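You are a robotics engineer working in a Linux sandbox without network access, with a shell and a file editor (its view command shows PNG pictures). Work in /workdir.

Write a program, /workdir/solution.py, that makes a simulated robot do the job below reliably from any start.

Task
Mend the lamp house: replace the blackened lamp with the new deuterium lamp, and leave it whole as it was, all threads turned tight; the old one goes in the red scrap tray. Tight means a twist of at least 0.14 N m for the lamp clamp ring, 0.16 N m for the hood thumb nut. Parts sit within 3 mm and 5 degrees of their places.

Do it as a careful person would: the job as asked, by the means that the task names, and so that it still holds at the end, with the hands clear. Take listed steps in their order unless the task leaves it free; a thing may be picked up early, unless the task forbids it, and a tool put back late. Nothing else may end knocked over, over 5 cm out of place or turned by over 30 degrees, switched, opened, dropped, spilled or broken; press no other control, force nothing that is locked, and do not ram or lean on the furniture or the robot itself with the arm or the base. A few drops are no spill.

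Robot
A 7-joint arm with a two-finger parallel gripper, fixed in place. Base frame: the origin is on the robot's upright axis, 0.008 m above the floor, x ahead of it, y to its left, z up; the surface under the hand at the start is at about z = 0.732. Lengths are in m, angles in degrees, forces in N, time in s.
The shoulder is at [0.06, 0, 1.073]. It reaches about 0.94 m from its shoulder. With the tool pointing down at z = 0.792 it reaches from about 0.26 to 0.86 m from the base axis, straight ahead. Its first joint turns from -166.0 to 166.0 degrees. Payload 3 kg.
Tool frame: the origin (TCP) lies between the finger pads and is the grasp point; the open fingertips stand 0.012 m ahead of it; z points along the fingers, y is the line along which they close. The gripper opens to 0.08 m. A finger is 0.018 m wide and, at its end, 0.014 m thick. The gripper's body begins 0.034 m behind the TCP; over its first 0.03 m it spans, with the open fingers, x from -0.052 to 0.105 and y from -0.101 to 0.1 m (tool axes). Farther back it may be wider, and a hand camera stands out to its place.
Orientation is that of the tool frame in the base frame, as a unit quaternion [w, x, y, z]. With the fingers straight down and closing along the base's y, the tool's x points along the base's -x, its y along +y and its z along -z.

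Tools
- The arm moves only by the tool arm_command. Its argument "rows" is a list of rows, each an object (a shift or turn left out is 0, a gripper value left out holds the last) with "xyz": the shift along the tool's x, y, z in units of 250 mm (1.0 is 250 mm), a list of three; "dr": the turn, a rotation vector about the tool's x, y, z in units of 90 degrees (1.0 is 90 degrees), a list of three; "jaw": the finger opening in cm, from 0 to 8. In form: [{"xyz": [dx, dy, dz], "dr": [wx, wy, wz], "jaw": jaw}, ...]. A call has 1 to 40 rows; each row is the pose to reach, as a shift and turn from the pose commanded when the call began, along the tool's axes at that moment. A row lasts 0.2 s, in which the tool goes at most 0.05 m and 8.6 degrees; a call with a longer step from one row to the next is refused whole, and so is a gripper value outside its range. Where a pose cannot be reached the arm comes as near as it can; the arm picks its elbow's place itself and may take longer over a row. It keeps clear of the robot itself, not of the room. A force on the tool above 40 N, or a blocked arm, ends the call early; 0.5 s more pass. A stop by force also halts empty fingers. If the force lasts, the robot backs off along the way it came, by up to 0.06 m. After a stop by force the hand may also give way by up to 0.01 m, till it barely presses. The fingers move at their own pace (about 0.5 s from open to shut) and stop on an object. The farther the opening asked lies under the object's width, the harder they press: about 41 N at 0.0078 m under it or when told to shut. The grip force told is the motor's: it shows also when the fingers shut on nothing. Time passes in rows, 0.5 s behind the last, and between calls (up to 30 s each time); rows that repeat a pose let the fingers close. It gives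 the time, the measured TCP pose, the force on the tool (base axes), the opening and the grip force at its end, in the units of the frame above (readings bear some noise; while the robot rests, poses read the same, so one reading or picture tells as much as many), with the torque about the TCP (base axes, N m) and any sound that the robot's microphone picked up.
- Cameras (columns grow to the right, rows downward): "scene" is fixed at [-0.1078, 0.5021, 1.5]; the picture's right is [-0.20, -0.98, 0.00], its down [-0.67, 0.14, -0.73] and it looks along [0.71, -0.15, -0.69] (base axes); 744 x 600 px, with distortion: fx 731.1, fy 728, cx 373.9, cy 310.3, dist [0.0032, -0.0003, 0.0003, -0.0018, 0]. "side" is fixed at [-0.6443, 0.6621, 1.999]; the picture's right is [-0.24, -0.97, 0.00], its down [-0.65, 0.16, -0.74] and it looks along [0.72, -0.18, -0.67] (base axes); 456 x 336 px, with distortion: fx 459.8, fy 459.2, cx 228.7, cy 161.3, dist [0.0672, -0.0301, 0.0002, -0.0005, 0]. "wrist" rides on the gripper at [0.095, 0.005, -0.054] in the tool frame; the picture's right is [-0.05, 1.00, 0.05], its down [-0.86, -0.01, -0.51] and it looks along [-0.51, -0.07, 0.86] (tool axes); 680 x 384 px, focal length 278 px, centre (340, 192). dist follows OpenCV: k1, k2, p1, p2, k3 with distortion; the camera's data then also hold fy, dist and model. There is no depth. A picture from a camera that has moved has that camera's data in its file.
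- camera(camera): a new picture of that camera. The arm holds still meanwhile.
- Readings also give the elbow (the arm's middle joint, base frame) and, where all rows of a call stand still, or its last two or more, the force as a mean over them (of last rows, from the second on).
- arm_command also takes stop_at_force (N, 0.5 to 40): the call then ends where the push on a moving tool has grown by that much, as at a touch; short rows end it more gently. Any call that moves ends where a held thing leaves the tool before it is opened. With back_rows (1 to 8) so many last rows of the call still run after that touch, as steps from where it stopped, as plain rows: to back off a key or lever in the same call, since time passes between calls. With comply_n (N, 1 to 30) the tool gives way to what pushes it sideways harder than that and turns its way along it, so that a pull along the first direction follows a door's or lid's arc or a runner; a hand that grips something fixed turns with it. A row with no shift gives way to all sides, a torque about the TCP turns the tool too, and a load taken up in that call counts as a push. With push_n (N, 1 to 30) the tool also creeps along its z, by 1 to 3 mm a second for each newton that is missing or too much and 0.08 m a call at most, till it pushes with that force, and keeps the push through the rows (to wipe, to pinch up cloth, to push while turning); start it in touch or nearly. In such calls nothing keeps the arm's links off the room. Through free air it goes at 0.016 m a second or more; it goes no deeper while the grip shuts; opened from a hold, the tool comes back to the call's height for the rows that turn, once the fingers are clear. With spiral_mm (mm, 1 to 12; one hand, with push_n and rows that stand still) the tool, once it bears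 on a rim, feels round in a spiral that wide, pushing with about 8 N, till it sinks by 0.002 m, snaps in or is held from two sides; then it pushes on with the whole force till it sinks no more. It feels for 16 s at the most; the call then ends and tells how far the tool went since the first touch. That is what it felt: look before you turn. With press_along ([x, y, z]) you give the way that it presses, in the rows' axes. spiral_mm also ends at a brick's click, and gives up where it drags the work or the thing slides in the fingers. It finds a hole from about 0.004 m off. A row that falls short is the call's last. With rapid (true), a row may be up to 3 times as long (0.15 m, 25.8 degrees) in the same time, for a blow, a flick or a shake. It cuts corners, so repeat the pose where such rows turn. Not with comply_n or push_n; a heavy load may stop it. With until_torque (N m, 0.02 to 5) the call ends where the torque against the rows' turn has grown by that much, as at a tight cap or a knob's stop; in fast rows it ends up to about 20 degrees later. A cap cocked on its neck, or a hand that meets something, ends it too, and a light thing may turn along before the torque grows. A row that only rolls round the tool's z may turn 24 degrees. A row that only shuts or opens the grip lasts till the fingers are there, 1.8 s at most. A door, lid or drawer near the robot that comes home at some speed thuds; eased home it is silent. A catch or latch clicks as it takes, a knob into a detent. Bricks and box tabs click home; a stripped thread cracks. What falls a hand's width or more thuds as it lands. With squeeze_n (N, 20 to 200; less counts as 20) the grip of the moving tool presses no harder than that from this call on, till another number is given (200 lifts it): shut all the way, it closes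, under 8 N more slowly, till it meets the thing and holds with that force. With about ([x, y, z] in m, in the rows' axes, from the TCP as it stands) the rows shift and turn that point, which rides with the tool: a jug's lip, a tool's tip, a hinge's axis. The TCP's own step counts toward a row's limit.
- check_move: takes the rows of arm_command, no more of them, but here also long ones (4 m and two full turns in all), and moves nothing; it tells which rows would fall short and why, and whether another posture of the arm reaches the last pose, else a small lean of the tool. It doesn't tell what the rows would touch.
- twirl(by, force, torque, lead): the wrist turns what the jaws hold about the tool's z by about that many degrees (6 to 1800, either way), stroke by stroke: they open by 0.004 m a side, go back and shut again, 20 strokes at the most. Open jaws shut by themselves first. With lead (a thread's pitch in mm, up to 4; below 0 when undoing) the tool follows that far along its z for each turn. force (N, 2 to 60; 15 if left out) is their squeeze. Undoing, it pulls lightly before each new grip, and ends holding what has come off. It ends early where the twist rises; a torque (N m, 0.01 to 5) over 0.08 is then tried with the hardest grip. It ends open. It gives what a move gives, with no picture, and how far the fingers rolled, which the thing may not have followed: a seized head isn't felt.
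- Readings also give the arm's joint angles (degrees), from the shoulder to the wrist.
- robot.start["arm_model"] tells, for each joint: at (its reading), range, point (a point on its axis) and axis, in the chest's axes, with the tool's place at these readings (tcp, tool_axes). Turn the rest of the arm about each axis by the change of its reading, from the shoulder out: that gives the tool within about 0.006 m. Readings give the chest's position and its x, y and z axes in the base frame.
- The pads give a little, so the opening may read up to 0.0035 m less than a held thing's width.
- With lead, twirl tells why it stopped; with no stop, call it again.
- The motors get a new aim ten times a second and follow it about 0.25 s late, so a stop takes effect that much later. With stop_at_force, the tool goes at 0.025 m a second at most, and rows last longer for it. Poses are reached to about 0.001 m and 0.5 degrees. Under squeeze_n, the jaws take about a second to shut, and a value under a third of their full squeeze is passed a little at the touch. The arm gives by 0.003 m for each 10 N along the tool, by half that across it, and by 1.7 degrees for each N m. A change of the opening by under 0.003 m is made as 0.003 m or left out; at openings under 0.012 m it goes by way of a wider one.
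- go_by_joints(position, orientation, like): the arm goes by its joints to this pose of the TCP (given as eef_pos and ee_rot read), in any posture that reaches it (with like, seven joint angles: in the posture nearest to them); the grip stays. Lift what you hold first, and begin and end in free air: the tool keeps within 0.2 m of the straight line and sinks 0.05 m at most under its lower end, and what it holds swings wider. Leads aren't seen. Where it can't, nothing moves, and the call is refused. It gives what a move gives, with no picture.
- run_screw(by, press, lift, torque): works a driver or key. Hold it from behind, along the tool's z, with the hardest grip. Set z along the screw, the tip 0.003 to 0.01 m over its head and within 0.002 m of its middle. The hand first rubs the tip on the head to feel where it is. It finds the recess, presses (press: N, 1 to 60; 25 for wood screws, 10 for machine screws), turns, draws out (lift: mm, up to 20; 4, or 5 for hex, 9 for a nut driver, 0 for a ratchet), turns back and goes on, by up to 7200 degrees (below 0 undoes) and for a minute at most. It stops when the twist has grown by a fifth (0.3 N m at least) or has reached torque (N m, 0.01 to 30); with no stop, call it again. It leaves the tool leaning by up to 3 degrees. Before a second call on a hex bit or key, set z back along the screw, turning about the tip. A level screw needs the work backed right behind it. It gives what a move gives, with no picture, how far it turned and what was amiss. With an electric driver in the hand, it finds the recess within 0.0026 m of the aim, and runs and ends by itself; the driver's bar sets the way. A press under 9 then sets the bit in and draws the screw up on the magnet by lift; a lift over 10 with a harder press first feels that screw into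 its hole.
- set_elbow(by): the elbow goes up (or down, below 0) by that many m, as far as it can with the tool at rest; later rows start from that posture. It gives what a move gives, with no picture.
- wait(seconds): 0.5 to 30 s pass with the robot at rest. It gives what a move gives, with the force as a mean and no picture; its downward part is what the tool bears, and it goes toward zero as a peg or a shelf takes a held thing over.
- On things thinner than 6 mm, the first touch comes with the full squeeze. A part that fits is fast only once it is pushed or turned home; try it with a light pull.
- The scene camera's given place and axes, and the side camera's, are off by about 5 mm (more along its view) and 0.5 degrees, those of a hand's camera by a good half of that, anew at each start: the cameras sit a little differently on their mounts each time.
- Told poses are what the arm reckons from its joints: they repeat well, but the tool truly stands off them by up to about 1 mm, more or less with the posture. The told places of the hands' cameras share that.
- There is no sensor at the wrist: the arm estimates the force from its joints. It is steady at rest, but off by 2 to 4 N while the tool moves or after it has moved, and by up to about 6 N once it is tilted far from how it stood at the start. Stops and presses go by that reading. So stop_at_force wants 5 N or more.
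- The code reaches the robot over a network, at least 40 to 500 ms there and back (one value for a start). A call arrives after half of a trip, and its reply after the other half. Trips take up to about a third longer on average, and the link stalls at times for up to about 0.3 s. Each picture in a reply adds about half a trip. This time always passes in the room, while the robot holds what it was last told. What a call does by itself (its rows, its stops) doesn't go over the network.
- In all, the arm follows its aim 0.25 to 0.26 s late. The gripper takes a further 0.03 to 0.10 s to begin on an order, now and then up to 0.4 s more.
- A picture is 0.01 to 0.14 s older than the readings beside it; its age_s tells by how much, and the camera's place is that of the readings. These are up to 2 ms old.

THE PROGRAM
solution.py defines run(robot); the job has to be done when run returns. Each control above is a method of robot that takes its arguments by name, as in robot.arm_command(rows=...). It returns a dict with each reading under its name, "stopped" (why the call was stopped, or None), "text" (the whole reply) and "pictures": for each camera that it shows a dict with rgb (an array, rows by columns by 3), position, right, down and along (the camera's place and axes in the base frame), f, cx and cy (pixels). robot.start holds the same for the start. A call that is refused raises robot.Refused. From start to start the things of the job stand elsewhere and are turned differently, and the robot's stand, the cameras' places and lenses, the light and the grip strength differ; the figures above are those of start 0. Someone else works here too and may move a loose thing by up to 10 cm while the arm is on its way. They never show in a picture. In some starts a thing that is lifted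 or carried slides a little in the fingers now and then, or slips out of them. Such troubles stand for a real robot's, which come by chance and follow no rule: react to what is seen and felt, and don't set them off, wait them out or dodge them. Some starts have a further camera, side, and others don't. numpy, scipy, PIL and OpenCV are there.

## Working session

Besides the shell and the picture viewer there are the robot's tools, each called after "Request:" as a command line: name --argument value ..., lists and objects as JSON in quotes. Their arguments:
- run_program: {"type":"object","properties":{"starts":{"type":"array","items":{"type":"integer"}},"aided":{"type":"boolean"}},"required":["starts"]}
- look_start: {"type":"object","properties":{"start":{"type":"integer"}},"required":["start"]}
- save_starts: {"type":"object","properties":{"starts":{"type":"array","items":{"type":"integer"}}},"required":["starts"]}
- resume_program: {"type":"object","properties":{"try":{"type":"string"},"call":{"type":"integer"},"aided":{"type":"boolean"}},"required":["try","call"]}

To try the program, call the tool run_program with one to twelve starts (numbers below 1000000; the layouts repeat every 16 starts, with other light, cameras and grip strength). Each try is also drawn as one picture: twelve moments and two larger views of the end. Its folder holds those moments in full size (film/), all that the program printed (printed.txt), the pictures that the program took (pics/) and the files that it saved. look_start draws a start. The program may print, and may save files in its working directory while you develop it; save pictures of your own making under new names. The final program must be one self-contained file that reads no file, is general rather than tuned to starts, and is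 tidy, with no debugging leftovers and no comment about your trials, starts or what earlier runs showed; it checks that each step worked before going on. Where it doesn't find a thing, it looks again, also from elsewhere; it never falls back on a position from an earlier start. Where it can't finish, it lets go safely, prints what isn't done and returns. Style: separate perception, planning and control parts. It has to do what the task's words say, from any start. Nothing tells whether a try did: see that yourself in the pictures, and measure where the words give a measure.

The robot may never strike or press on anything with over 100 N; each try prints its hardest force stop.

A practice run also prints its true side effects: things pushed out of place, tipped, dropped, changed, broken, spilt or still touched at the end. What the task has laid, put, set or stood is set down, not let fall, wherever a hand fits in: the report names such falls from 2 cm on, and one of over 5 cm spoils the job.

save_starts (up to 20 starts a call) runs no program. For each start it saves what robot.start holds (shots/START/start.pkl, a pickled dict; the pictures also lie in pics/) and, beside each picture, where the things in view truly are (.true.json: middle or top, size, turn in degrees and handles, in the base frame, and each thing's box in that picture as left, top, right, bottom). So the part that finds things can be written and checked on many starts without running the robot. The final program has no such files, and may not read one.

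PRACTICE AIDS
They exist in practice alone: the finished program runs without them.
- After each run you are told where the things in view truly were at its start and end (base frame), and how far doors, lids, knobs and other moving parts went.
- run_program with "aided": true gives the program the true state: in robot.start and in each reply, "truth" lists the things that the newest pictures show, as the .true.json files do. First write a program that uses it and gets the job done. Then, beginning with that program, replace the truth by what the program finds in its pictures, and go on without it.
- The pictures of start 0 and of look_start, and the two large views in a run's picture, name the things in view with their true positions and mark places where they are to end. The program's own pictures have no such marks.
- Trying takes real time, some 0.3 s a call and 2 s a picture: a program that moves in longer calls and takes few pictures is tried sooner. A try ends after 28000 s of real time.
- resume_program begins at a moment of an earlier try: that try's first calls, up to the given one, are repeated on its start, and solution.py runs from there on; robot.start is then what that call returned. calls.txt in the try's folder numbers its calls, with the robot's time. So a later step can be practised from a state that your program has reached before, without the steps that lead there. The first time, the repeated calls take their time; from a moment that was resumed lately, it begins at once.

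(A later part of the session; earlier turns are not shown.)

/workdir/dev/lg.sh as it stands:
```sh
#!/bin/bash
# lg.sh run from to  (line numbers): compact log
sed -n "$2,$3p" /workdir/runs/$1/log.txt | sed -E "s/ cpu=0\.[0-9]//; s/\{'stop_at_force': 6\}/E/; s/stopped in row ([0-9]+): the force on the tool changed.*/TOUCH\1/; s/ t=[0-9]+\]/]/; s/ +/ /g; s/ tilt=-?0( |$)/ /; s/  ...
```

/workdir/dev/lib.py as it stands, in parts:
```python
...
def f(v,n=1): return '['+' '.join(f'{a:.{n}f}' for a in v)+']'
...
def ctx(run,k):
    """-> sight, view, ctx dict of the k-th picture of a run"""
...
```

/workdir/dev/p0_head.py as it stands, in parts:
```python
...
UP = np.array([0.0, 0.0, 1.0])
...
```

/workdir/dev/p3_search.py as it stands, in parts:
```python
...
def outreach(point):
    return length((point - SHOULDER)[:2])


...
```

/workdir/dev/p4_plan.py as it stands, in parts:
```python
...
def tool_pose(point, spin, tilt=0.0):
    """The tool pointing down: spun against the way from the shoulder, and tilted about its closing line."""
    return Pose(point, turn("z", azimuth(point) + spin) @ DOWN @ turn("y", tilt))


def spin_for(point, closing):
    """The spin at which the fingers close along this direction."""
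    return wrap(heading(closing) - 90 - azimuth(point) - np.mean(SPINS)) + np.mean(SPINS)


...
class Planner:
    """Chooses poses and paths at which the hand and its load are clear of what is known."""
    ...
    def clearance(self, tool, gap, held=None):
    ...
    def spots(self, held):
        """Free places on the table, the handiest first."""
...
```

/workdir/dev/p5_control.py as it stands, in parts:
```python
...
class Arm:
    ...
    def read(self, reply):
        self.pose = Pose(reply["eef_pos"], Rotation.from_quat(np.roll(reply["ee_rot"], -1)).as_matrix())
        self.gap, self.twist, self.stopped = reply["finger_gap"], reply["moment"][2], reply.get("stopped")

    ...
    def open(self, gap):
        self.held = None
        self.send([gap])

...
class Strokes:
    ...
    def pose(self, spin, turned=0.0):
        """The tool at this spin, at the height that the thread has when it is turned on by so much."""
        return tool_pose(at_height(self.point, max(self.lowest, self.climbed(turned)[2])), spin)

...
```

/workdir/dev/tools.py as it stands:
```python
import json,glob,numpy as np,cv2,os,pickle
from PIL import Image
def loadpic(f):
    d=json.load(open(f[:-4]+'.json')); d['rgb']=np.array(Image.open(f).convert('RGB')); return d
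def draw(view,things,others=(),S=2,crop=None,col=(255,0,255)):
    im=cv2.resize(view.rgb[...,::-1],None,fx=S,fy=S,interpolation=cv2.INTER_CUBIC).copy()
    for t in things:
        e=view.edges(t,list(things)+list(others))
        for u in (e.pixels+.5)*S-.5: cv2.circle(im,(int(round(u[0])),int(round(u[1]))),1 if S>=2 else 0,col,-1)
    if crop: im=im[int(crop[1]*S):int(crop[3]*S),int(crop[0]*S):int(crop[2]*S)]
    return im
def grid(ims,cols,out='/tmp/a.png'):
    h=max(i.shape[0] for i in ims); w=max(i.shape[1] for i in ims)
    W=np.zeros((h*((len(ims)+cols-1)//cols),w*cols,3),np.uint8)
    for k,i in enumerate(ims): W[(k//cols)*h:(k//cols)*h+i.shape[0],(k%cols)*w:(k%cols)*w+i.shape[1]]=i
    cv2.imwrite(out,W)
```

```bash
cd /workdir && cat dev/debug.py dev/lib.py dev/summ.py; for s in 1 2 3 7 8 9 10 12 15; do echo "== $s: $(wc -l < runs/017_start$s/log.txt)"; grep -n -E "Trouble|STEP" runs/017_start$s/log.txt | cut -c1-110 | head -30; done
```

```text
# ---------------------------------------------------------------- development only
import pickle, time, base64, traceback
def _f(v, n=1): return '[' + ' '.join(f'{a:.{n}f}' for a in v) + ']'
_L = {'n': 0, 'clock': 0, 'job': None}
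_logf = open('log.txt', 'w')
def _log(*a): print(f"[{_L['n']} t={_L['clock']:.0f}]", *a, file=_logf, flush=True)
def _d(t):
    if isinstance(t, Thing): return f"{t.name}@{_f(t.pose.p * 1e3)} yaw={t.pose.yaw:.1f} tilt={t.pose.tilt:.1f}"
    if isinstance(t, Pose): return f"{_f(t.p * 1e3)} spin={spin_of(t):.0f} tilt={tilt_of(t):.0f}"
    if isinstance(t, (list, tuple)): return '(' + ', '.join(_d(x) for x in t[:4]) + ')'
    if isinstance(t, float): return f"{t:.4f}"
    return '' if isinstance(t, View) or callable(t) else str(t)
def _trace(cls, *names):
    for n in names:
        def w(self, *a, _o=getattr(cls, n), _n=n, **k):
            t = time.process_time()
            try: r = _o(self, *a, **k)
            except Mishap as m:
                _log(' ', _n, *map(_d, a), 'MISHAP', m); raise
            _log(' ', _n, *map(_d, a), '->', _d(r), f'cpu={time.process_time() - t:.1f}') if not (_n == 'follow_grip' and not r or _n == 'follow_house' and r) else 0; return r
        setattr(cls, n, w)
_read = Arm.read
def _read2(self, r):
    _read(self, r); _L['clock'] = r['clock']; _L['reply'] = r; _L['n'] += 1
Arm.read = _read2
_send = Arm.send
def _send2(self, steps, **o):
    try: _send(self, steps, **o)
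    finally:
        r = _L['reply']
        _log('    .', len(steps), {k: v for k, v in o.items() if k != 'rapid'} or '', _d(self.pose), 'e=' + _f((self.pose.p - self.aim.p) * 1e3), 'F=' + _f(r['wrist_force']), f"Mz={self.twist} gap={self.gap * 1e3:.1f} g={r['grip_force']}", (self.stopped or '')[:70], _f(r['joint angles'], 0) if abs(tilt_of(self.pose)) > 5 else '')
Arm.send = _send2
_pic = Sight.picture
def _pic2(self, camera='wrist'):
    rb = self.robot
    class _R:
        def camera(_, **k):
            _L['cam'] = rb.camera(**k); return _L['cam']
    self.robot = _R()
    try: v = _pic(self, camera)
    finally: self.robot = rb
    _L['n'] += 1; T = _L['cam'].get('truth') or []
    if isinstance(T, dict): T = T.get('things') or [t for x in T.values() if isinstance(x, (list, dict)) for t in (x['things'] if isinstance(x, dict) else x)]
    _CTX.append(dict(n=_L['n'], camera=camera, pose=(self.arm.pose.p, self.arm.pose.R), hand=(v.hand.pose.p, v.hand.pose.R), gap=self.arm.gap, held=self.arm.held and _pack(self.arm.held), things=[_pack(t) for t in self.things.values()], lost=[_pack(t) for t in self.lost.values()], mounts={k: m.copy() for k, m in self.mounts.items()}, level=self.level, truth=T, table=self.table if len(_CTX) % 10 == 9 else None))
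    pickle.dump(_CTX, open('ctx.pkl', 'wb'))
    mine = [*self.things.values(), *([self.arm.load] if self.arm.held else [])]; out = []
    for t in T:
        key = _NAMES.get(t.get('name')); c = [m for m in mine if key and m.name.endswith(key)]
        if c and 'centre' in t and key != 'hood':
            m = min(c, key=lambda m: length(m.middle - t['centre'])); e = (np.array(t['centre']) - m.middle) * 1e3
            if length(e) > 2.5 or abs(t.get('tilt', 0) - m.pose.tilt) > 2.5 or (self.arm.held and m.name == self.arm.held.name): out.append(f"{m.name}:true-est={_f(e, 0)} tilt {t.get('tilt')}/{m.pose.tilt:.0f}")
    _log('    PIC', len(_CTX) - 1, camera, *out); return v
_CTX = []
_NAMES = {'hood thumb nut': 'nut', 'lamp hood': 'hood', 'new deuterium lamp': 'new lamp', 'blackened lamp': 'old lamp', 'lamp clamp ring': 'ring', 'heat shield': 'shield', 'lamp heat shield': 'shield'}
Sight.picture = _pic2
_bf = best_fit
def best_fit(views, guesses, freedom, others, **o):
    guesses = list(guesses); r = _bf(views, guesses, freedom, others, **o); who = traceback.extract_stack(limit=2)[0].name
    if r[1] is not None and who != 'finds': _log('     fit', who, f'{r[0]:.2f}', r[1].name, 'd=' + _f((r[1].pose.p - guesses[0].pose.p) * 1e3), _f(to_rotvec(r[1].pose.R @ guesses[0].pose.R.T)))
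    return r
_trace(Job, 'take_hold', 'park', 'insert', 'catches', 'look_for', 'inspect', 'approach', 'pick')
_trace(Arm, 'land'); _trace(Strokes, 'undo', 'tighten'); _trace(Planner, 'grasp', 'parking', 'sweep')
_trace(Sight, 'finds', 'follow_grip', 'follow_house', 'measure_house', 'correct_height', 'lose', 'find_house')
SHAPES = {k: v for k, v in list(globals().items()) if isinstance(v, Shape)}
def _pack(t): return (t.name, [k for k, v in SHAPES.items() if v is t.shape][0], t.pose.p.tolist(), t.pose.R.tolist(), float(t.scale))
def _unpack(t): return Thing(t[0], SHAPES[t[1]], Pose(t[2], t[3]), t[4])
_steps = Job.steps
def _steps2(self):
    S = self.sight; first = 0
    if STATE:
        d = pickle.loads(base64.b64decode(STATE)); first = d['i']; _L['n'] = d['n']
        S.mounts = {k: np.array(v) for k, v in d['mounts'].items()}; S.level = d['level']; S.table = np.array(d['table']); self.arm.aim = Pose(*d['aim'])
        for t in d['things']: S.note(_unpack(t))
    else: _L['n'] = 0
    seen = set()
    def wrap_step(i, text, fn):
        def g():
            _log('STEP', i, text)
            if i not in seen:
                seen.add(i); print(f"{i}@{_L['n']}/{_L['clock']:.0f}s", end=' ')
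                pickle.dump(dict(i=i, n=_L['n'], mounts={k: v.tolist() for k, v in S.mounts.items()}, level=float(S.level), table=np.round(S.table, 5).tolist(), aim=(self.arm.aim.p.tolist(), self.arm.aim.R.tolist()), things=[_pack(t) for t in S.things.values()]), open(f'state{i}.pkl', 'wb'))
                if i == 1: _log('mount', _f(S.mounts['wrist'][:3] * 1e3), _f(S.mounts['wrist'][3:], 2), S.level, S.things['base'].scale, *map(_d, S.things.values()))
                HOOK(self, i)
            try: fn()
            except Exception as e:
                if not isinstance(e, Mishap): print(traceback.format_exc()[-700:]); _log(traceback.format_exc())
                raise
        return text, g
    return [wrap_step(i, *s) for i, s in enumerate(_steps(self))][first:LAST]
Job.steps = _steps2
def HOOK(job, i): pass
import sys,time; sys.path.insert(0,'/workdir/dev')
from tools import *; from summ import truth
for _f in sorted(glob.glob('/workdir/dev/p[0-9]_*.py')): exec(compile(open(_f).read(),_f,'exec'))
SHOTS=sorted(map(int,os.listdir('/workdir/shots')))
def start(s): return pickle.load(open(f'/workdir/shots/{s}/start.pkl','rb'))
def f(v,n=1): return '['+' '.join(f'{a:.{n}f}' for a in v)+']'
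def cam_in_tool(s):
    d=start(s); tool=Pose(d['eef_pos'],Rotation.from_quat(np.roll(d['ee_rot'],-1)).as_matrix())
    return tool.inverse()@View(d['pictures']['wrist']).told
def wview(fn,s,gap,mount):
    v=View(loadpic(fn)); tool=v.told@cam_in_tool(s).inverse(); v.hand=fingers_at(tool,gap); m=np.array(mount,float); m[:3]/=1e3
    return v.mount(m),tool
SHAPES = {k: v for k, v in list(globals().items()) if isinstance(v, Shape)}
def unpack(t): return Thing(t[0], SHAPES[t[1]], Pose(t[2], t[3]), t[4])
def ctxs(run): return pickle.load(open(f'/workdir/runs/{run}/ctx.pkl','rb'))
def ctx(run,k):
    """-> sight, view, ctx dict of the k-th picture of a run"""
    C=ctxs(run); c=C[k]; fs=sorted((x for x in glob.glob(f'/workdir/runs/{run}/pics/*.png') if '/000_' not in x),key=lambda x:int(x.split('/')[-1].split('_')[0]))
    arm=Arm.__new__(Arm); arm.pose=arm.aim=Pose(*c['pose']); arm.gap=c['gap']; arm.held=c['held'] and unpack(c['held'])
    S=Sight.__new__(Sight); S.arm=arm; S.mounts=c['mounts']; S.level=c['level']; S.things={t[0]:unpack(t) for t in c['things']}; S.lost={t[0]:unpack(t) for t in c['lost']}
    S.table=next((x['table'] for x in C[::-1] if x['table'] is not None),np.zeros((0,3)))
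    c['file']=fs[len(fs)-len(C)+k]; v=View(loadpic(c['file'])).mount(S.mounts[c['camera']]); v.hand=(fingers_at if c['camera']=='wrist' else hand_at)(Pose(*c['hand']),c['gap'])
    return S,v,c
import json,pickle,numpy as np,os,sys
def truth(s):
    seen={}
    for c in ['scene','side','wrist']:
        try: t=json.load(open(f'/workdir/shots/{s}/pics/000_{c}.true.json'))
        except: continue
        for th in t['things']:
            th.pop('box',None)
            L=seen.setdefault(th['name'],[])
            if th not in L: L.append(th)
    return seen
if __name__=='__main__':
  for s in sorted(map(int,os.listdir('shots')),key=lambda s:(s%16,s)):
    if len(sys.argv)>1 and s<int(sys.argv[1]): continue
    d=pickle.load(open(f'shots/{s}/start.pkl','rb'))
    T=truth(s)
    l=T.get('new deuterium lamp',[{}])[0]; h=T['lamp hood'][0]; t=[x for x in T['red scrap tray'] if 'top' in x][0]
    print(s%16,s,len(d['pictures']),'lamp',l.get('centre'),l.get('tilt'),l.get('yaw'),'hood',h['centre'],h['yaw'],h['size'][0],'tray',t['top'],t['yaw'])
== 1: 638
1:[0 t=0] STEP 0 find the lamp house, the tray and the new lamp
33:[20 t=49] STEP 1 take off the left nut
68:[39 t=122] STEP 2 take off the right nut
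104:[60 t=199] STEP 3 take off the hood
134:[77 t=237] STEP 3 take off the hood
161:[93 t=264] STEP 4 take off the heat shield
189:[108 t=298] STEP 5 take off the clamp ring
== 2: 1410
1:[0 t=0] STEP 0 find the lamp house, the tray and the new lamp
33:[20 t=42] STEP 1 take off the left nut
74:[45 t=135] STEP 2 take off the right nut
113:[69 t=227] STEP 3 take off the hood
142:[85 t=255] STEP 4 take off the heat shield
170:[100 t=282] STEP 5 take off the clamp ring
228:[143 t=399] STEP 6 put the old lamp in the scrap tray
259:[160 t=429] STEP 7 fit the new lamp
383:[252 t=564] STEP 7 fit the new lamp
419:[270 t=596] STEP 8 fit the clamp ring
535:[360 t=761] STEP 9 fit the heat shield
569:[378 t=792] STEP 10 fit the hood
609:[399 t=828] STEP 11 fit the right nut
730:[480 t=952] STEP 11 fit the right nut
870:[570 t=1103] STEP 11 fit the right nut
893:[582 t=1118] STEP 11 fit the right nut
1038:[665 t=1237] STEP 11 fit the right nut
1162:[738 t=1335] STEP 11 fit the right nut
1286:[811 t=1431] STEP 11 fit the right nut
== 3: 351
1:[0 t=0] STEP 0 find the lamp house, the tray and the new lamp
33:[20 t=46] STEP 1 take off the left nut
71:[42 t=126] STEP 2 take off the right nut
106:[62 t=191] STEP 3 take off the hood
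134:[77 t=221] STEP 4 take off the heat shield
162:[92 t=251] STEP 5 take off the clamp ring
235:[150 t=426] STEP 6 put the old lamp in the scrap tray
266:[167 t=458] STEP 7 fit the new lamp
320:[192 t=516] STEP 7 fit the new lamp
330:[194 t=525] STEP 7 fit the new lamp
340:[196 t=535] STEP 7 fit the new lamp
== 7: 281
1:[0 t=0] STEP 0 find the lamp house, the tray and the new lamp
33:[20 t=44] STEP 1 take off the left nut
72:[43 t=133] STEP 2 take off the right nut
111:[67 t=225] STEP 3 take off the hood
139:[82 t=255] STEP 4 take off the heat shield
167:[97 t=286] STEP 5 take off the clamp ring
230:[144 t=422] STEP 6 put the old lamp in the scrap tray
261:[161 t=455] STEP 7 fit the new lamp
266:[161 t=455] STEP 7 fit the new lamp
271:[161 t=455] STEP 7 fit the new lamp
276:[161 t=455] STEP 7 fit the new lamp
== 8: 682
1:[0 t=0] STEP 0 find the lamp house, the tray and the new lamp
33:[20 t=38] STEP 1 take off the left nut
70:[41 t=103] STEP 2 take off the right nut
105:[61 t=161] STEP 3 take off the hood
134:[77 t=187] STEP 4 take off the heat shield
162:[92 t=211] STEP 5 take off the clamp ring
218:[133 t=314] STEP 6 put the old lamp in the scrap tray
249:[150 t=340] STEP 7 fit the new lamp
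283:[168 t=368] STEP 8 fit the clamp ring
410:[275 t=523] STEP 9 fit the heat shield
444:[293 t=551] STEP 10 fit the hood
467:[305 t=566] STEP 10 fit the hood
552:[346 t=636] STEP 10 fit the hood
600:[366 t=664] STEP 10 fit the hood
648:[386 t=692] STEP 10 fit the hood
== 9: 701
1:[0 t=0] STEP 0 find the lamp house, the tray and the new lamp
33:[20 t=45] STEP 1 take off the left nut
72:[43 t=136] STEP 2 take off the right nut
109:[65 t=219] STEP 3 take off the hood
137:[80 t=250] STEP 4 take off the heat shield
165:[95 t=282] STEP 5 take off the clamp ring
221:[136 t=400] STEP 6 put the old lamp in the scrap tray
255:[155 t=434] STEP 7 fit the new lamp
289:[173 t=470] STEP 8 fit the clamp ring
386:[248 t=634] STEP 9 fit the heat shield
420:[266 t=670] STEP 10 fit the hood
472:[292 t=730] STEP 11 fit the right nut
523:[326 t=863] STEP 11 fit the right nut
571:[364 t=945] STEP 11 fit the right nut
601:[381 t=984] STEP 12 fit the left nut
658:[418 t=1114] STEP 12 fit the left nut
686:[433 t=1145] STEP 13 check the result
== 10: 311
1:[0 t=0] STEP 0 find the lamp house, the tray and the new lamp
33:[20 t=40] STEP 1 take off the left nut
72:[43 t=121] STEP 2 take off the right nut
110:[66 t=204] STEP 3 take off the hood
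138:[81 t=230] STEP 4 take off the heat shield
167:[96 t=256] STEP 5 take off the clamp ring
== 12: 1408
1:[0 t=0] STEP 0 find the lamp house, the tray and the new lamp
33:[20 t=42] STEP 1 take off the left nut
71:[42 t=118] STEP 2 take off the right nut
106:[62 t=180] STEP 3 take off the hood
134:[77 t=208] STEP 4 take off the heat shield
162:[92 t=235] STEP 5 take off the clamp ring
222:[136 t=354] STEP 6 put the old lamp in the scrap tray
253:[153 t=383] STEP 7 fit the new lamp
288:[171 t=415] STEP 8 fit the clamp ring
1184:[1047 t=1940] STEP 9 fit the heat shield
1220:[1065 t=1971] STEP 10 fit the hood
1254:[1083 t=2005] STEP 11 fit the right nut
1328:[1134 t=2127] STEP 12 fit the left nut
1393:[1176 t=2258] STEP 13 check the result
== 15: 772
1:[0 t=0] STEP 0 find the lamp house, the tray and the new lamp
33:[20 t=47] STEP 1 take off the left nut
70:[41 t=121] STEP 2 take off the right nut
107:[63 t=204] STEP 3 take off the hood
135:[78 t=236] STEP 4 take off the heat shield
163:[93 t=267] STEP 5 take off the clamp ring
230:[145 t=424] STEP 6 put the old lamp in the scrap tray
261:[162 t=457] STEP 7 fit the new lamp
295:[180 t=492] STEP 8 fit the clamp ring
565:[430 t=1001] STEP 9 fit the heat shield
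599:[448 t=1037] STEP 10 fit the hood
633:[466 t=1075] STEP 11 fit the right nut
690:[503 t=1192] STEP 12 fit the left nut
757:[550 t=1324] STEP 13 check the result
```

```bash
cd /workdir && cat runs/017_start1/printed.txt | cut -c1-300 | head -20; dev/lg.sh 017_start1 33 135 150 | grep -v " fit \|sweep"
```

```text
0@0/0s 1@20/49s 2@39/122s 3@60/199s Trouble: the hand is caught on its way up.
4@93/264s 5@108/298s Trouble: the hand is caught on its way up.
Trouble: the hand is caught on its way up.
Trouble: the hand is caught on its way up.
Trouble: the hand is caught on its way up.
Trouble: the hand is caught on its way up.
Trouble: the hand is caught on its way up.
Trouble: the hand is caught on its way up.
Trouble: the hand is caught on its way up.
Not done: take off the clamp ring; put the old lamp in the scrap tray; fit the new lamp; fit the clamp ring; fit the heat shield; fit the hood; fit the right nut; fit the left nut; check the result
[20] STEP 1 take off the left nut
[20] mount [2.0 -1.8 4.2] [-0.13 -0.08 -0.08] 0.739157593108504 1.0122482380610944 base@[573.1 518.9 739.2] yaw=-52.8 tilt=0.0 leaflet@[712.9 656.2 73
[20] grasp left nut@[541.1 561.1 849.9] yaw=-52.7 tilt=0.0 None -> [541.1 561.1 865.1] spin=78 
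[21] . 2 [540.7 561.2 899.5] spin=78 e=[-0.3 0.1 -0.6] F=[0.7 0.4 1.8] Mz=-0.12 gap=80.0 
[22] PIC 7 wrist
[22] grasp left nut@[541.1 561.0 849.9] yaw=-52.7 tilt=0.0 None -> [541.1 561.0 865.1] spin=78 
[22] approach left nut -> [541.1 561.0 865.1] spin=78 
[23] . 2 [540.9 560.9 899.4] spin=78 e=[-0.2 -0.1 -0.6] F=[1.0 0.0 2.1] Mz=-0.06 gap=37.1 
[24] . 9 E [541.2 561.1 864.6] spin=78 e=[0.1 0.1 -0.5] F=[-0.8 -0.7 2.2] Mz=-0.05 gap=37.1 
[25] . 2 {'squeeze_n': 42} [541.1 561.0 864.9] spin=78 e=[0.0 -0.0 -0.2] F=[-0.6 -0.8 2.4] Mz=-0.04 gap=23.0 g=37.9 
[25] take_hold left nut None -> left nut@[541.1 561.0 849.9] yaw=-52.7 tilt=0.0
[26] . 28 [540.9 560.6 866.1] spin=210 e=[-0.2 -0.4 -3.4] F=[0.3 2.6 -6.3] Mz=-0.04 gap=23.0 g=38.0 
[27] . 34 [540.8 560.8 866.7] spin=210 e=[-0.3 -0.2 -3.6] F=[0.1 0.6 -5.6] Mz=-0.24 gap=23.8 g=38.1 
[28] . 34 [540.8 560.9 867.1] spin=210 e=[-0.3 -0.1 -4.1] F=[0.7 3.3 -8.4] Mz=-0.02 gap=22.6 g=37.7 
[29] . 34 [540.7 560.1 868.6] spin=210 e=[-0.4 -0.9 -3.4] F=[-0.5 -1.8 -5.1] Mz=-0.09 gap=23.8 g=37.8 
[30] . 34 [540.8 560.5 869.0] spin=210 e=[-0.3 -0.5 -3.9] F=[-1.1 -1.7 -5.9] Mz=0.03 gap=23.0 g=37.9 
[31] . 34 [541.3 561.5 872.8] spin=210 e=[0.2 0.5 -0.9] F=[1.9 0.6 1.3] Mz=0.03 gap=23.8 g=38.3 
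[31] undo -> None
[32] PIC 8 wrist left nut:true-est=[-0 1 -1] tilt 0/0
[33] . 6 E [541.2 561.1 893.5] spin=210 e=[0.1 0.1 -0.2] F=[-0.3 1.6 -1.4] Mz=0.0 gap=23.8 g=38.3 
[34] PIC 9 wrist left nut:true-est=[-0 1 -2] tilt 0/0
[34] pick left nut -> None cpu=1.2
[34] parking left nut@[-0.5 0.0 13.7] yaw=131.9 tilt=179.9 -> None cpu=1.1
[35] . 40 E [541.0 561.2 870.3] spin=210 e=[-0.1 0.2 -0.0] F=[0.3 0.7 3.8] Mz=-0.01 gap=23.8 g=38.1 TOUCH10
[36] . 38 E [541.0 561.2 870.3] spin=210 e=[-0.1 0.2 0.0] F=[0.4 0.7 4.0] Mz=-0.01 gap=23.8 g=37.4 TOUCH3
[36] land [541.1 561.0 753.1] spin=210 -> 0.1172
[37] . 1 [541.0 561.2 870.3] spin=210 e=[-0.1 0.2 0.0] F=[0.3 0.7 3.5] Mz=-0.01 gap=37.8 
[38] . 8 E [541.1 561.0 900.3] spin=210 e=[0.0 -0.0 0.0] F=[0.9 0.1 -0.9] Mz=-0.15 gap=37.8 
[39] . 1 [541.0 561.0 899.9] spin=210 e=[-0.1 -0.0 -0.4] F=[1.0 0.1 -0.9] Mz=-0.16 gap=79.6 
[39] park -> None cpu=1.1
[39] STEP 2 take off the right nut
[39] grasp right nut@[605.3 476.6 850.2] yaw=-52.7 tilt=0.0 None -> [605.3 476.6 865.4] spin=116 
[40] . 8 [605.3 476.8 900.1] spin=116 e=[0.0 0.2 -0.3] F=[0.2 1.8 0.7] Mz=-0.03 gap=79.6 
[41] PIC 10 wrist
[41] grasp right nut@[605.5 477.2 850.2] yaw=-52.7 tilt=0.0 None -> [605.5 477.2 865.4] spin=116 
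[41] approach right nut -> [605.5 477.2 865.4] spin=116 
[42] . 2 [605.3 476.9 900.1] spin=116 e=[-0.2 -0.3 -0.3] F=[0.5 1.9 1.7] Mz=-0.07 gap=37.8 
[43] . 9 E [605.2 477.4 865.7] spin=116 e=[-0.3 0.2 0.2] F=[1.0 -0.4 2.5] Mz=0.05 gap=37.8 
[44] . 2 {'squeeze_n': 42} [605.3 477.0 865.8] spin=116 e=[-0.2 -0.2 0.3] F=[0.7 -1.2 2.5] Mz=0.02 gap=23.0 g=37.9 
[44] take_hold right nut None -> right nut@[605.5 477.2 850.2] yaw=-52.7 tilt=0.0
[45] . 30 [605.2 476.5 866.4] spin=208 e=[-0.3 -0.7 -3.4] F=[-0.2 -2.0 -4.9] Mz=-0.01 gap=23.4 g=38.7 
[46] . 34 [605.1 476.6 867.1] spin=208 e=[-0.4 -0.6 -3.6] F=[0.4 -2.5 -6.9] Mz=-0.19 gap=23.4 g=38.0 
[47] . 34 [605.6 476.8 868.2] spin=208 e=[0.1 -0.4 -3.3] F=[0.2 0.2 -4.0] Mz=0.08 gap=23.0 g=37.6 
[48] . 34 [605.4 476.3 868.7] spin=208 e=[-0.1 -0.9 -3.7] F=[1.4 -0.2 -5.5] Mz=-0.1 gap=23.8 g=38.0 
[49] . 34 [605.8 477.1 869.8] spin=208 e=[0.3 -0.1 -3.4] F=[0.8 1.2 -7.5] Mz=-0.06 gap=23.0 g=38.2 
[50] . 34 [605.4 477.1 873.8] spin=208 e=[-0.1 -0.1 -0.3] F=[1.6 0.5 0.5] Mz=-0.01 gap=23.8 g=37.8 
[50] undo -> None
[51] PIC 11 wrist right nut:true-est=[1 -0 -0] tilt 0/0
[52] . 7 E [605.3 477.4 899.0] spin=208 e=[-0.2 0.2 -0.1] F=[0.9 0.3 1.1] Mz=0.13 gap=23.8 g=38.1 
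[53] PIC 12 wrist right nut:true-est=[-0 0 -1] tilt 0/0
[53] pick right nut -> None cpu=1.1
[53] parking right nut@[0.1 0.0 14.7] yaw=122.0 tilt=179.9 -> [473.1 358.8 753.9] spin=195 
[54] . 10 [472.9 358.7 773.3] spin=195 e=[-0.2 -0.1 -0.6] F=[-0.5 0.4 2.4] Mz=-0.13 gap=23.8 g=37.6 
[55] PIC 13 wrist right nut:true-est=[0 0 -1] tilt 0/0
[56] . 5 E [473.3 358.2 759.5] spin=195 e=[0.2 -0.5 -0.4] F=[2.0 -0.6 1.5] Mz=-0.08 gap=23.8 g=38.4 
[57] . 12 E [473.5 359.1 755.5] spin=195 e=[0.4 0.4 -0.0] F=[2.8 -0.9 2.9] Mz=-0.13 gap=23.8 g=37.9 TOUCH5
[57] land [473.1 358.8 753.9] spin=195 -> 0.0016
[58] . 1 [473.5 359.1 755.5] spin=195 e=[0.4 0.4 -0.0] F=[2.9 -0.7 2.4] Mz=-0.14 gap=37.8 
[59] . 8 E [472.9 359.1 785.0] spin=195 e=[-0.2 0.4 -0.5] F=[-0.4 1.0 -1.1] Mz=-0.09 gap=37.8 
[60] . 1 [472.8 359.2 785.3] spin=195 e=[-0.3 0.5 -0.2] F=[-0.6 1.4 0.4] Mz=-0.17 gap=80.0 
[60] park -> None
[60] STEP 3 take off the hood
[60] grasp hood@[573.4 519.4 764.3] yaw=-52.7 tilt=0.0 None -> [573.4 519.4 864.5] spin=82 
[61] . 9 [573.6 518.7 899.7] spin=82 e=[0.1 -0.6 0.2] F=[0.6 0.4 1.5] Mz=-0.07 gap=80.0 
[62] PIC 14 wrist
[62] grasp hood@[573.6 519.4 764.3] yaw=-52.7 tilt=0.0 None -> [573.6 519.4 864.5] spin=82 
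[62] approach hood -> [573.6 519.4 864.5] spin=82 
[63] . 2 [573.9 519.5 899.3] spin=82 e=[0.2 0.2 -0.2] F=[0.7 0.5 1.1] Mz=-0.09 gap=31.2 
[64] . 9 E [574.2 519.2 864.6] spin=82 e=[0.5 -0.1 0.2] F=[-0.2 0.9 1.8] Mz=-0.06 gap=31.2 
[65] . 2 {'squeeze_n': 42} [574.1 519.1 864.7] spin=82 e=[0.4 -0.2 0.3] F=[-0.7 0.6 1.7] Mz=0.01 gap=17.5 g=38.1 
[65] take_hold hood None -> hood@[573.6 519.4 764.3] yaw=-52.7 tilt=0.0
[66] PIC 15 wrist
[67] . 33 E [573.8 518.9 868.8] spin=82 e=[0.1 -0.4 0.0] F=[0.1 0.1 -0.2] Mz=0.06 gap=17.5 g=37.7 TOUCH4
[68] . 32 E [573.8 519.0 869.5] spin=82 e=[0.1 -0.3 0.0] F=[-0.3 0.1 -0.2] Mz=0.05 gap=17.5 g=38.2 TOUCH3
[68] pick hood MISHAP the hand is caught on its way up
[69] . 2 {'squeeze_n': 42} [573.5 519.5 869.5] spin=82 e=[-0.2 0.2 0.0] F=[-0.8 -0.4 -0.3] Mz=0.13 gap=17.5 g=37.9 
[70] . 32 E [574.3 519.0 995.0] spin=82 e=[0.6 -0.3 0.5] F=[0.6 1.0 -3.6] Mz=-0.19 gap=17.5 g=37.5 
[70] parking hood@[-0.3 0.1 100.4] yaw=0.1 tilt=179.8 -> [593.2 239.0 839.6] spin=75 
[71] . 13 [593.5 238.8 860.0] spin=75 e=[0.3 -0.1 0.4] F=[-0.3 0.4 0.3] Mz=-0.02 gap=17.5 g=38.3 
[72] PIC 16 wrist right nut:true-est=[111 -68 105] tilt 0/0
[73] . 5 E [593.7 238.9 845.9] spin=75 e=[0.5 -0.0 0.3] F=[1.1 -0.1 0.2] Mz=-0.12 gap=17.5 g=37.2 
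[74] . 12 E [593.8 238.8 839.2] spin=75 e=[0.6 -0.1 -0.0] F=[0.0 -0.7 -0.1] Mz=-0.14 gap=17.5 g=38.4 TOUCH8
[74] land [593.2 239.0 839.6] spin=75 -> -0.0004
[75] . 1 [593.9 238.8 839.3] spin=75 e=[0.7 -0.1 0.1] F=[0.5 -0.4 1.1] Mz=-0.13 gap=30.8 
[76] . 9 E [593.0 238.6 874.1] spin=75 e=[-0.2 -0.4 -0.1] F=[1.8 -0.2 0.1] Mz=-0.1 gap=30.8 
[77] . 1 [593.0 238.7 874.0] spin=75 e=[-0.2 -0.3 -0.2] F=[1.7 -0.2 0.2] Mz=-0.11 gap=80.0 
[77] park -> None
[77] STEP 3 take off the hood
[77] grasp hood@[593.7 238.7 739.2] yaw=-81.1 tilt=0.0 None -> [593.7 238.7 839.4] spin=75 
```

```bash
cd /workdir && dev/lg.sh 017_start1 189 300 150 | grep -v " fit " | grep -v "^\[[0-9]*\] \. [0-9]* \[" | head -50
```

```text
[108] STEP 5 take off the clamp ring
[108] grasp clamp ring@[573.6 519.2 781.2] yaw=-52.8 tilt=0.0 None -> [573.6 519.2 806.7] spin=-68 
[110] PIC 25 wrist right nut:true-est=[111 -69 85] tilt 0/0
[110] grasp clamp ring@[573.7 519.0 781.2] yaw=-52.7 tilt=0.0 None -> [573.7 519.0 806.7] spin=-68 
[110] approach clamp ring -> [573.7 519.0 806.7] spin=-68 
[112] . 10 E [573.4 518.9 807.2] spin=-68 e=[-0.2 -0.1 0.4] F=[-0.1 0.8 3.2] Mz=-0.11 gap=59.7 
[113] . 2 {'squeeze_n': 28} [573.3 518.8 806.3] spin=-68 e=[-0.3 -0.2 -0.5] F=[-0.8 0.6 2.8] Mz=-0.16 gap=45.6 g=22.7 
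[113] take_hold clamp ring None -> clamp ring@[573.7 519.0 781.2] yaw=-52.7 tilt=0.0
[113] sweep [0.57366145 0.51898321 0.8067403 ] 0.0546 -68.0225 -> (-70.0225, -66.0225)
```

```bash
cd /workdir && cat > /tmp/t1.py <<'E'
exec(open('/workdir/dev/lib.py').read())
S,v,c=ctx('017_start1',9)
P=Planner(S,S.arm)
sp=P.spots(S.arm.held); print(len(sp),len(S.table))
for s in sp[:14]: print(f(s*1e3),round(outreach(s),3), [round(P.clearance(tool_pose(s+.015*UP,spin),.038)*1e3) for spin in (0,90,180)])
for t in S.things.values(): print(t.name,f(t.pose.p*1e3),round(t.pose.yaw),t.scale)
print(S.arm.held.pose.p)
E
python3 /tmp/t1.py
```

```text
180 2912
[413.1 438.9 739.2] 0.563 [1, 1, 1]
[433.1 418.9 739.2] 0.561 [1, 1, 1]
[393.1 438.9 739.2] 0.551 [1, 1, 1]
[453.1 378.9 739.2] 0.546 [1, 1, 1]
[373.1 478.9 739.2] 0.572 [1, 1, 1]
[473.1 358.9 739.2] 0.547 [1, 1, 1]
[373.1 418.9 739.2] 0.523 [1, 1, 1]
[413.1 378.9 739.2] 0.518 [1, 1, 1]
[353.1 438.9 739.2] 0.528 [1, 1, 1]
[493.1 338.9 739.2] 0.55 [1, 1, 1]
[433.1 358.9 739.2] 0.518 [1, 1, 1]
[393.1 378.9 739.2] 0.505 [1, 1, 1]
[333.1 438.9 739.2] 0.517 [1, 1, 1]
[313.1 478.9 739.2] 0.542 [1, 1, 1]
base [573.2 518.8 739.2] -53 1.0122482380610944
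leaflet [712.9 656.2 739.2] -47 0.8681060934254807
hood [573.2 518.8 764.3] -53 1.0122482380610944
right nut [605.3 476.6 850.2] -53 1.0122482380610944
heat shield [573.2 518.8 770.4] -53 1.0122482380610944
clamp ring [573.2 518.8 781.2] -53 1.0122482380610944
old lamp [573.2 518.8 775.0] -53 1.0122482380610944
tray [783.5 347.6 739.2] 131 1.0015573670862237
holder [442.5 661.9 739.2] 41 1.0142816569554707
new lamp [364.1 610.9 739.2] 0 1.0122482380610944
[-0.00050025  0.          0.01373465]
```

```bash
cd /workdir && cat > /tmp/t1.py <<'E'
exec(open('/workdir/dev/lib.py').read())
for run,k in (('017_start1',25),('017_start2',23),('017_start12',23)):
  S,v,c=ctx(run,k)
  P=Planner(S,S.arm); r=S.things['clamp ring']; print(run,r.scale, [n for n in S.things])
  for dz in (0.0235,0.0245,0.0255,0.0265):
    p=r.pose.p+dz*UP
    s0=spin_for(p,S.things['base'].pose.R[:,1])
    print(dz,round(s0),' '.join(f'{P.clearance(tool_pose(p,s),.0546)*1e3:.1f}' for s in range(-96,211,9)))
E
python3 /tmp/t1.py; dev/lg.sh 017_start1 600 640 150 | grep -v " fit " | tail -32 | head -16; grep -h "sweep" runs/017_start*/log.txt | grep -E " 0.05[0-9]+ " | sed -E 's/.*\] (0.05[0-9]+) /\1 /' | cut -c1-50 | tr '\n' ';'
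```

```text
017_start1 1.0122482380610944 ['base', 'leaflet', 'clamp ring', 'old lamp', 'tray', 'holder', 'new lamp', 'left nut', 'right nut', 'hood', 'heat shield']
0.0235 -98 -5.3 -6.3 -5.0 -1.9 -3.0 -8.5 -14.7 -14.7 -14.7 -14.7 -14.7 -14.7 -14.7 -14.7 -12.4 -6.2 -1.9 -8.0 -10.9 -12.8 -12.9 -13.0 -10.7 -5.4 -3.0 -8.5 -14.7 -14.7 -14.7 -14.7 -14.7 -14.7 -14.7 -14.7 -12.4
0.0245 -98 -5.3 -6.3 -5.0 -0.9 -3.0 -8.5 -13.7 -13.7 -13.7 -13.7 -13.7 -13.7 -13.7 -13.7 -12.4 -6.2 -1.1 -8.0 -10.9 -12.8 -12.9 -13.0 -10.7 -5.4 -3.0 -8.5 -13.7 -13.7 -13.7 -13.7 -13.7 -13.7 -13.7 -13.7 -12.4
0.0255 -98 -5.3 -6.3 -5.0 0.1 -3.0 -8.5 -12.7 -12.7 -12.7 -12.7 -12.7 -12.7 -12.7 -12.7 -12.4 -6.2 -1.1 -8.0 -10.9 -12.8 -12.9 -13.0 -10.7 -5.4 -3.0 -8.5 -12.7 -12.7 -12.7 -12.7 -12.7 -12.7 -12.7 -12.7 -12.4
0.0265 -98 -5.3 -5.4 -5.0 1.1 -3.0 -8.5 -11.7 -11.7 -11.7 -11.7 -11.7 -11.7 -11.7 -11.7 -11.7 -6.2 -1.1 -8.0 -10.9 -12.8 -12.9 -13.0 -10.7 -5.4 -3.0 -8.5 -11.7 -11.7 -11.7 -11.7 -11.7 -11.7 -11.7 -11.7 -11.7
017_start2 1.0166505783026833 ['base', 'leaflet', 'clamp ring', 'old lamp', 'tray', 'holder', 'new lamp', 'left nut', 'right nut', 'hood', 'heat shield']
0.0235 -78 -6.1 -5.8 -5.0 -5.7 -6.4 -2.1 -2.1 -2.1 -2.1 -2.1 -7.7 -11.3 -11.3 -11.3 -8.0 -2.1 -2.1 -2.1 -2.1 -2.1 -6.1 -5.8 -5.0 -5.7 -6.4 -2.1 -2.1 -2.1 -2.1 -2.1 -7.7 -11.3 -11.3 -11.3 -8.0
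0.0245 -78 -6.1 -5.8 -5.0 -5.7 -6.4 -1.1 -1.1 -1.1 -1.1 -1.1 -7.7 -12.3 -12.3 -12.3 -8.0 -1.1 -1.1 -1.1 -1.1 -1.1 -6.1 -5.8 -5.0 -5.7 -6.4 -1.1 -1.1 -1.1 -1.1 -1.1 -7.7 -12.3 -12.3 -12.3 -8.0
0.0255 -78 -6.1 -5.8 -5.0 -5.7 -6.4 -0.1 -0.1 -0.1 -0.1 -0.1 -7.7 -12.7 -12.7 -12.7 -8.0 -0.3 -0.1 -0.1 -0.1 -0.1 -6.1 -5.8 -5.0 -5.7 -6.4 -0.1 -0.1 -0.1 -0.1 -0.1 -7.7 -12.7 -12.7 -12.7 -8.0
0.0265 -78 -5.7 -5.7 -5.0 -5.7 -5.7 0.7 0.9 0.9 0.9 0.0 -7.7 -11.7 -11.7 -11.7 -8.0 -0.3 0.9 0.9 0.9 0.9 -5.7 -5.7 -5.0 -5.7 -5.7 0.7 0.9 0.9 0.9 0.0 -7.7 -11.7 -11.7 -11.7 -8.0
017_start12 1.0170521951620761 ['base', 'leaflet', 'clamp ring', 'old lamp', 'tray', 'holder', 'new lamp', 'left nut', 'right nut', 'hood', 'heat shield']
0.0235 -96 -5.0 -5.7 -6.3 -2.1 -2.1 -2.1 -2.1 -2.1 -7.8 -11.3 -11.3 -11.3 -7.9 -2.1 -2.1 -2.1 -2.1 -2.1 -6.2 -5.7 -5.0 -5.7 -6.3 -2.1 -2.1 -2.1 -2.1 -2.1 -7.8 -11.3 -11.3 -11.3 -7.9 -2.1 -2.1
0.0245 -96 -5.0 -5.7 -6.3 -1.1 -1.1 -1.1 -1.1 -1.1 -7.8 -12.3 -12.3 -12.3 -7.9 -1.1 -1.1 -1.1 -1.1 -1.1 -6.2 -5.7 -5.0 -5.7 -6.3 -1.1 -1.1 -1.1 -1.1 -1.1 -7.8 -12.3 -12.3 -12.3 -7.9 -1.1 -1.1
0.0255 -96 -5.0 -5.7 -6.3 -0.1 -0.1 -0.1 -0.1 -0.1 -7.8 -12.7 -12.7 -12.7 -7.9 -0.2 -0.1 -0.1 -0.1 -0.1 -6.2 -5.7 -5.0 -5.7 -6.3 -0.1 -0.1 -0.1 -0.1 -0.1 -7.8 -12.7 -12.7 -12.7 -7.9 -0.2 -0.1
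0.0265 -96 -5.0 -5.7 -5.8 0.8 0.9 0.9 0.9 -0.1 -7.8 -11.7 -11.7 -11.7 -7.9 -0.2 0.9 0.9 0.9 0.9 -5.8 -5.7 -5.0 -5.7 -5.8 0.8 0.9 0.9 0.9 -0.1 -7.8 -11.7 -11.7 -11.7 -7.9 -0.2 0.9
[517] . 8 [572.9 519.2 809.9] spin=-66 e=[-0.7 0.2 -3.3] F=[1.3 2.3 -5.8] Mz=-0.1 gap=44.1 g=20.5 
[518] . 8 [572.8 519.3 809.8] spin=-66 e=[-0.8 0.3 -3.4] F=[-1.2 -0.2 -6.3] Mz=0.04 gap=44.1 g=20.2 
[519] . 8 [573.2 519.1 810.2] spin=-66 e=[-0.4 0.1 -3.0] F=[4.0 3.4 -3.9] Mz=0.04 gap=44.1 g=20.1 
[520] . 8 [572.8 519.2 810.3] spin=-66 e=[-0.8 0.2 -2.9] F=[-1.0 1.0 -5.8] Mz=0.12 gap=44.1 g=20.9 
[521] . 8 [573.1 519.1 810.0] spin=-66 e=[-0.5 0.1 -3.2] F=[2.5 0.1 -5.2] Mz=-0.01 gap=44.1 g=19.9 
[522] . 8 [573.0 519.2 809.6] spin=-66 e=[-0.6 0.2 -3.7] F=[4.5 2.7 -4.9] Mz=0.01 gap=44.1 g=20.4 
[523] . 8 [572.9 519.2 810.2] spin=-66 e=[-0.7 0.2 -3.1] F=[1.4 1.0 -4.9] Mz=-0.11 gap=44.1 g=20.6 
[524] . 8 [572.8 519.2 810.2] spin=-66 e=[-0.8 0.2 -3.1] F=[2.5 1.2 -4.8] Mz=-0.17 gap=44.1 g=20.0 
[525] . 8 [573.1 519.2 810.2] spin=-66 e=[-0.5 0.2 -3.1] F=[2.4 0.0 -4.6] Mz=0.1 gap=44.1 g=20.7 
[526] . 8 [572.9 519.2 810.1] spin=-66 e=[-0.7 0.2 -3.2] F=[2.5 1.5 -5.4] Mz=-0.01 gap=44.1 g=21.0 
[527] . 8 [573.0 519.2 810.0] spin=-66 e=[-0.6 0.2 -3.3] F=[2.5 1.0 -5.6] Mz=-0.03 gap=44.1 g=20.4 
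[528] . 8 [572.9 519.2 810.1] spin=-66 e=[-0.7 0.2 -3.3] F=[0.5 1.6 -4.7] Mz=-0.17 gap=44.1 g=23.3 
[529] . 8 [573.2 519.1 809.8] spin=-66 e=[-0.4 0.1 -3.6] F=[2.6 2.5 -5.0] Mz=-0.1 gap=44.1 g=23.5 
[530] . 8 [573.1 519.4 814.0] spin=-66 e=[-0.5 0.4 0.6] F=[1.1 0.4 0.1] Mz=0.03 gap=31.6 stopped in row 8: the held thing left the tool; the commanded
[530] undo -> None cpu=1.8
[531] PIC 26 wrist clamp ring:true-est=[-1 -0 -8] tilt 0/0 right nut:true-est=[111 -69 85] tilt 0/0
0.0546 -68.0225 -> (-70.0225, -66.0225) cpu=0.0;0.0534 36.7158 -> (4.7158, 38.7158) cpu=0.1;0.0539 31.9553 -> (-0.0447, 33.9553) cpu=0.1;0.0529 207.6614 -> (181.6614, 209.6614) cpu=0.1;0.0527 181.6436 -> (181.6436, 209.6436) cpu=0.1;0.0542 113.9671 -> (109.9671, 145.9671) cpu=0.1;0.0539 202.4613 -> (202.4613, 208.4613) cpu=0.0;0.0533 202.4613 -> (202.4613, 208.4613) cpu=0.0;0.0541 132.9067 -> (130.9067, 164.9067) cpu=0.1;0.0538 158.7099 -> (130.7099, 164.7099) cpu=0.1;0.0538 130.7097 -> (130.7097, 164.7097) cpu=0.1;0.0526 50.8712 -> (20.8712, 52.8712) cpu=0.1;0.0526 209.8261 -> (199.8261, 209.8261) cpu=0.0;0.0526 199.8261 -> (199.8261, 209.8261) cpu=0.0;0.0551 132.2386 -> (128.2386, 164.2386) cpu=0.1;0.0541 154.7727 -> (128.7727, 164.7727) cpu=0.1;0.0541 154.8342 -> (128.8342, 164.8342) cpu=0.1;0.0541 154.7334 -> (128.7334, 164.7334) cpu=0.1;0.0541 128.7298 -> (128.7298, 164.7298) cpu=0.1;0.0528 116.8999 -> (114.8999, 146.8999) cpu=0.1;0.0535 117.9750 -> (115.9750, 149.9750) cpu=0.1;0.0532 143.1726 -> (115.1726, 149.1726) cpu=0.1;0.0525 143.2595 -> (115.2595, 149.2595) cpu=0.1;0.0525 115.2194 -> (115.2194, 149.2194) cpu=0.1;0.0530 117.7147 -> (115.7147, 147.7147) cpu=0.1;0.0551 99.2187 -> (95.2187, 131.2187) cpu=0.1;0.0541 206.3641 -> (186.3641, 208.3641) cpu=0.0;0.0541 186.3481 -> (186.3481, 208.3481)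 cpu=0.0;0.0552 76.9307 -> (44.9307, 80.9307) cpu=0.1;0.0556 162.4132 -> (132.4132, 168.4132) cpu=0.1;0.0556 132.3979 -> (132.3979, 168.3979) cpu=0.1;
```

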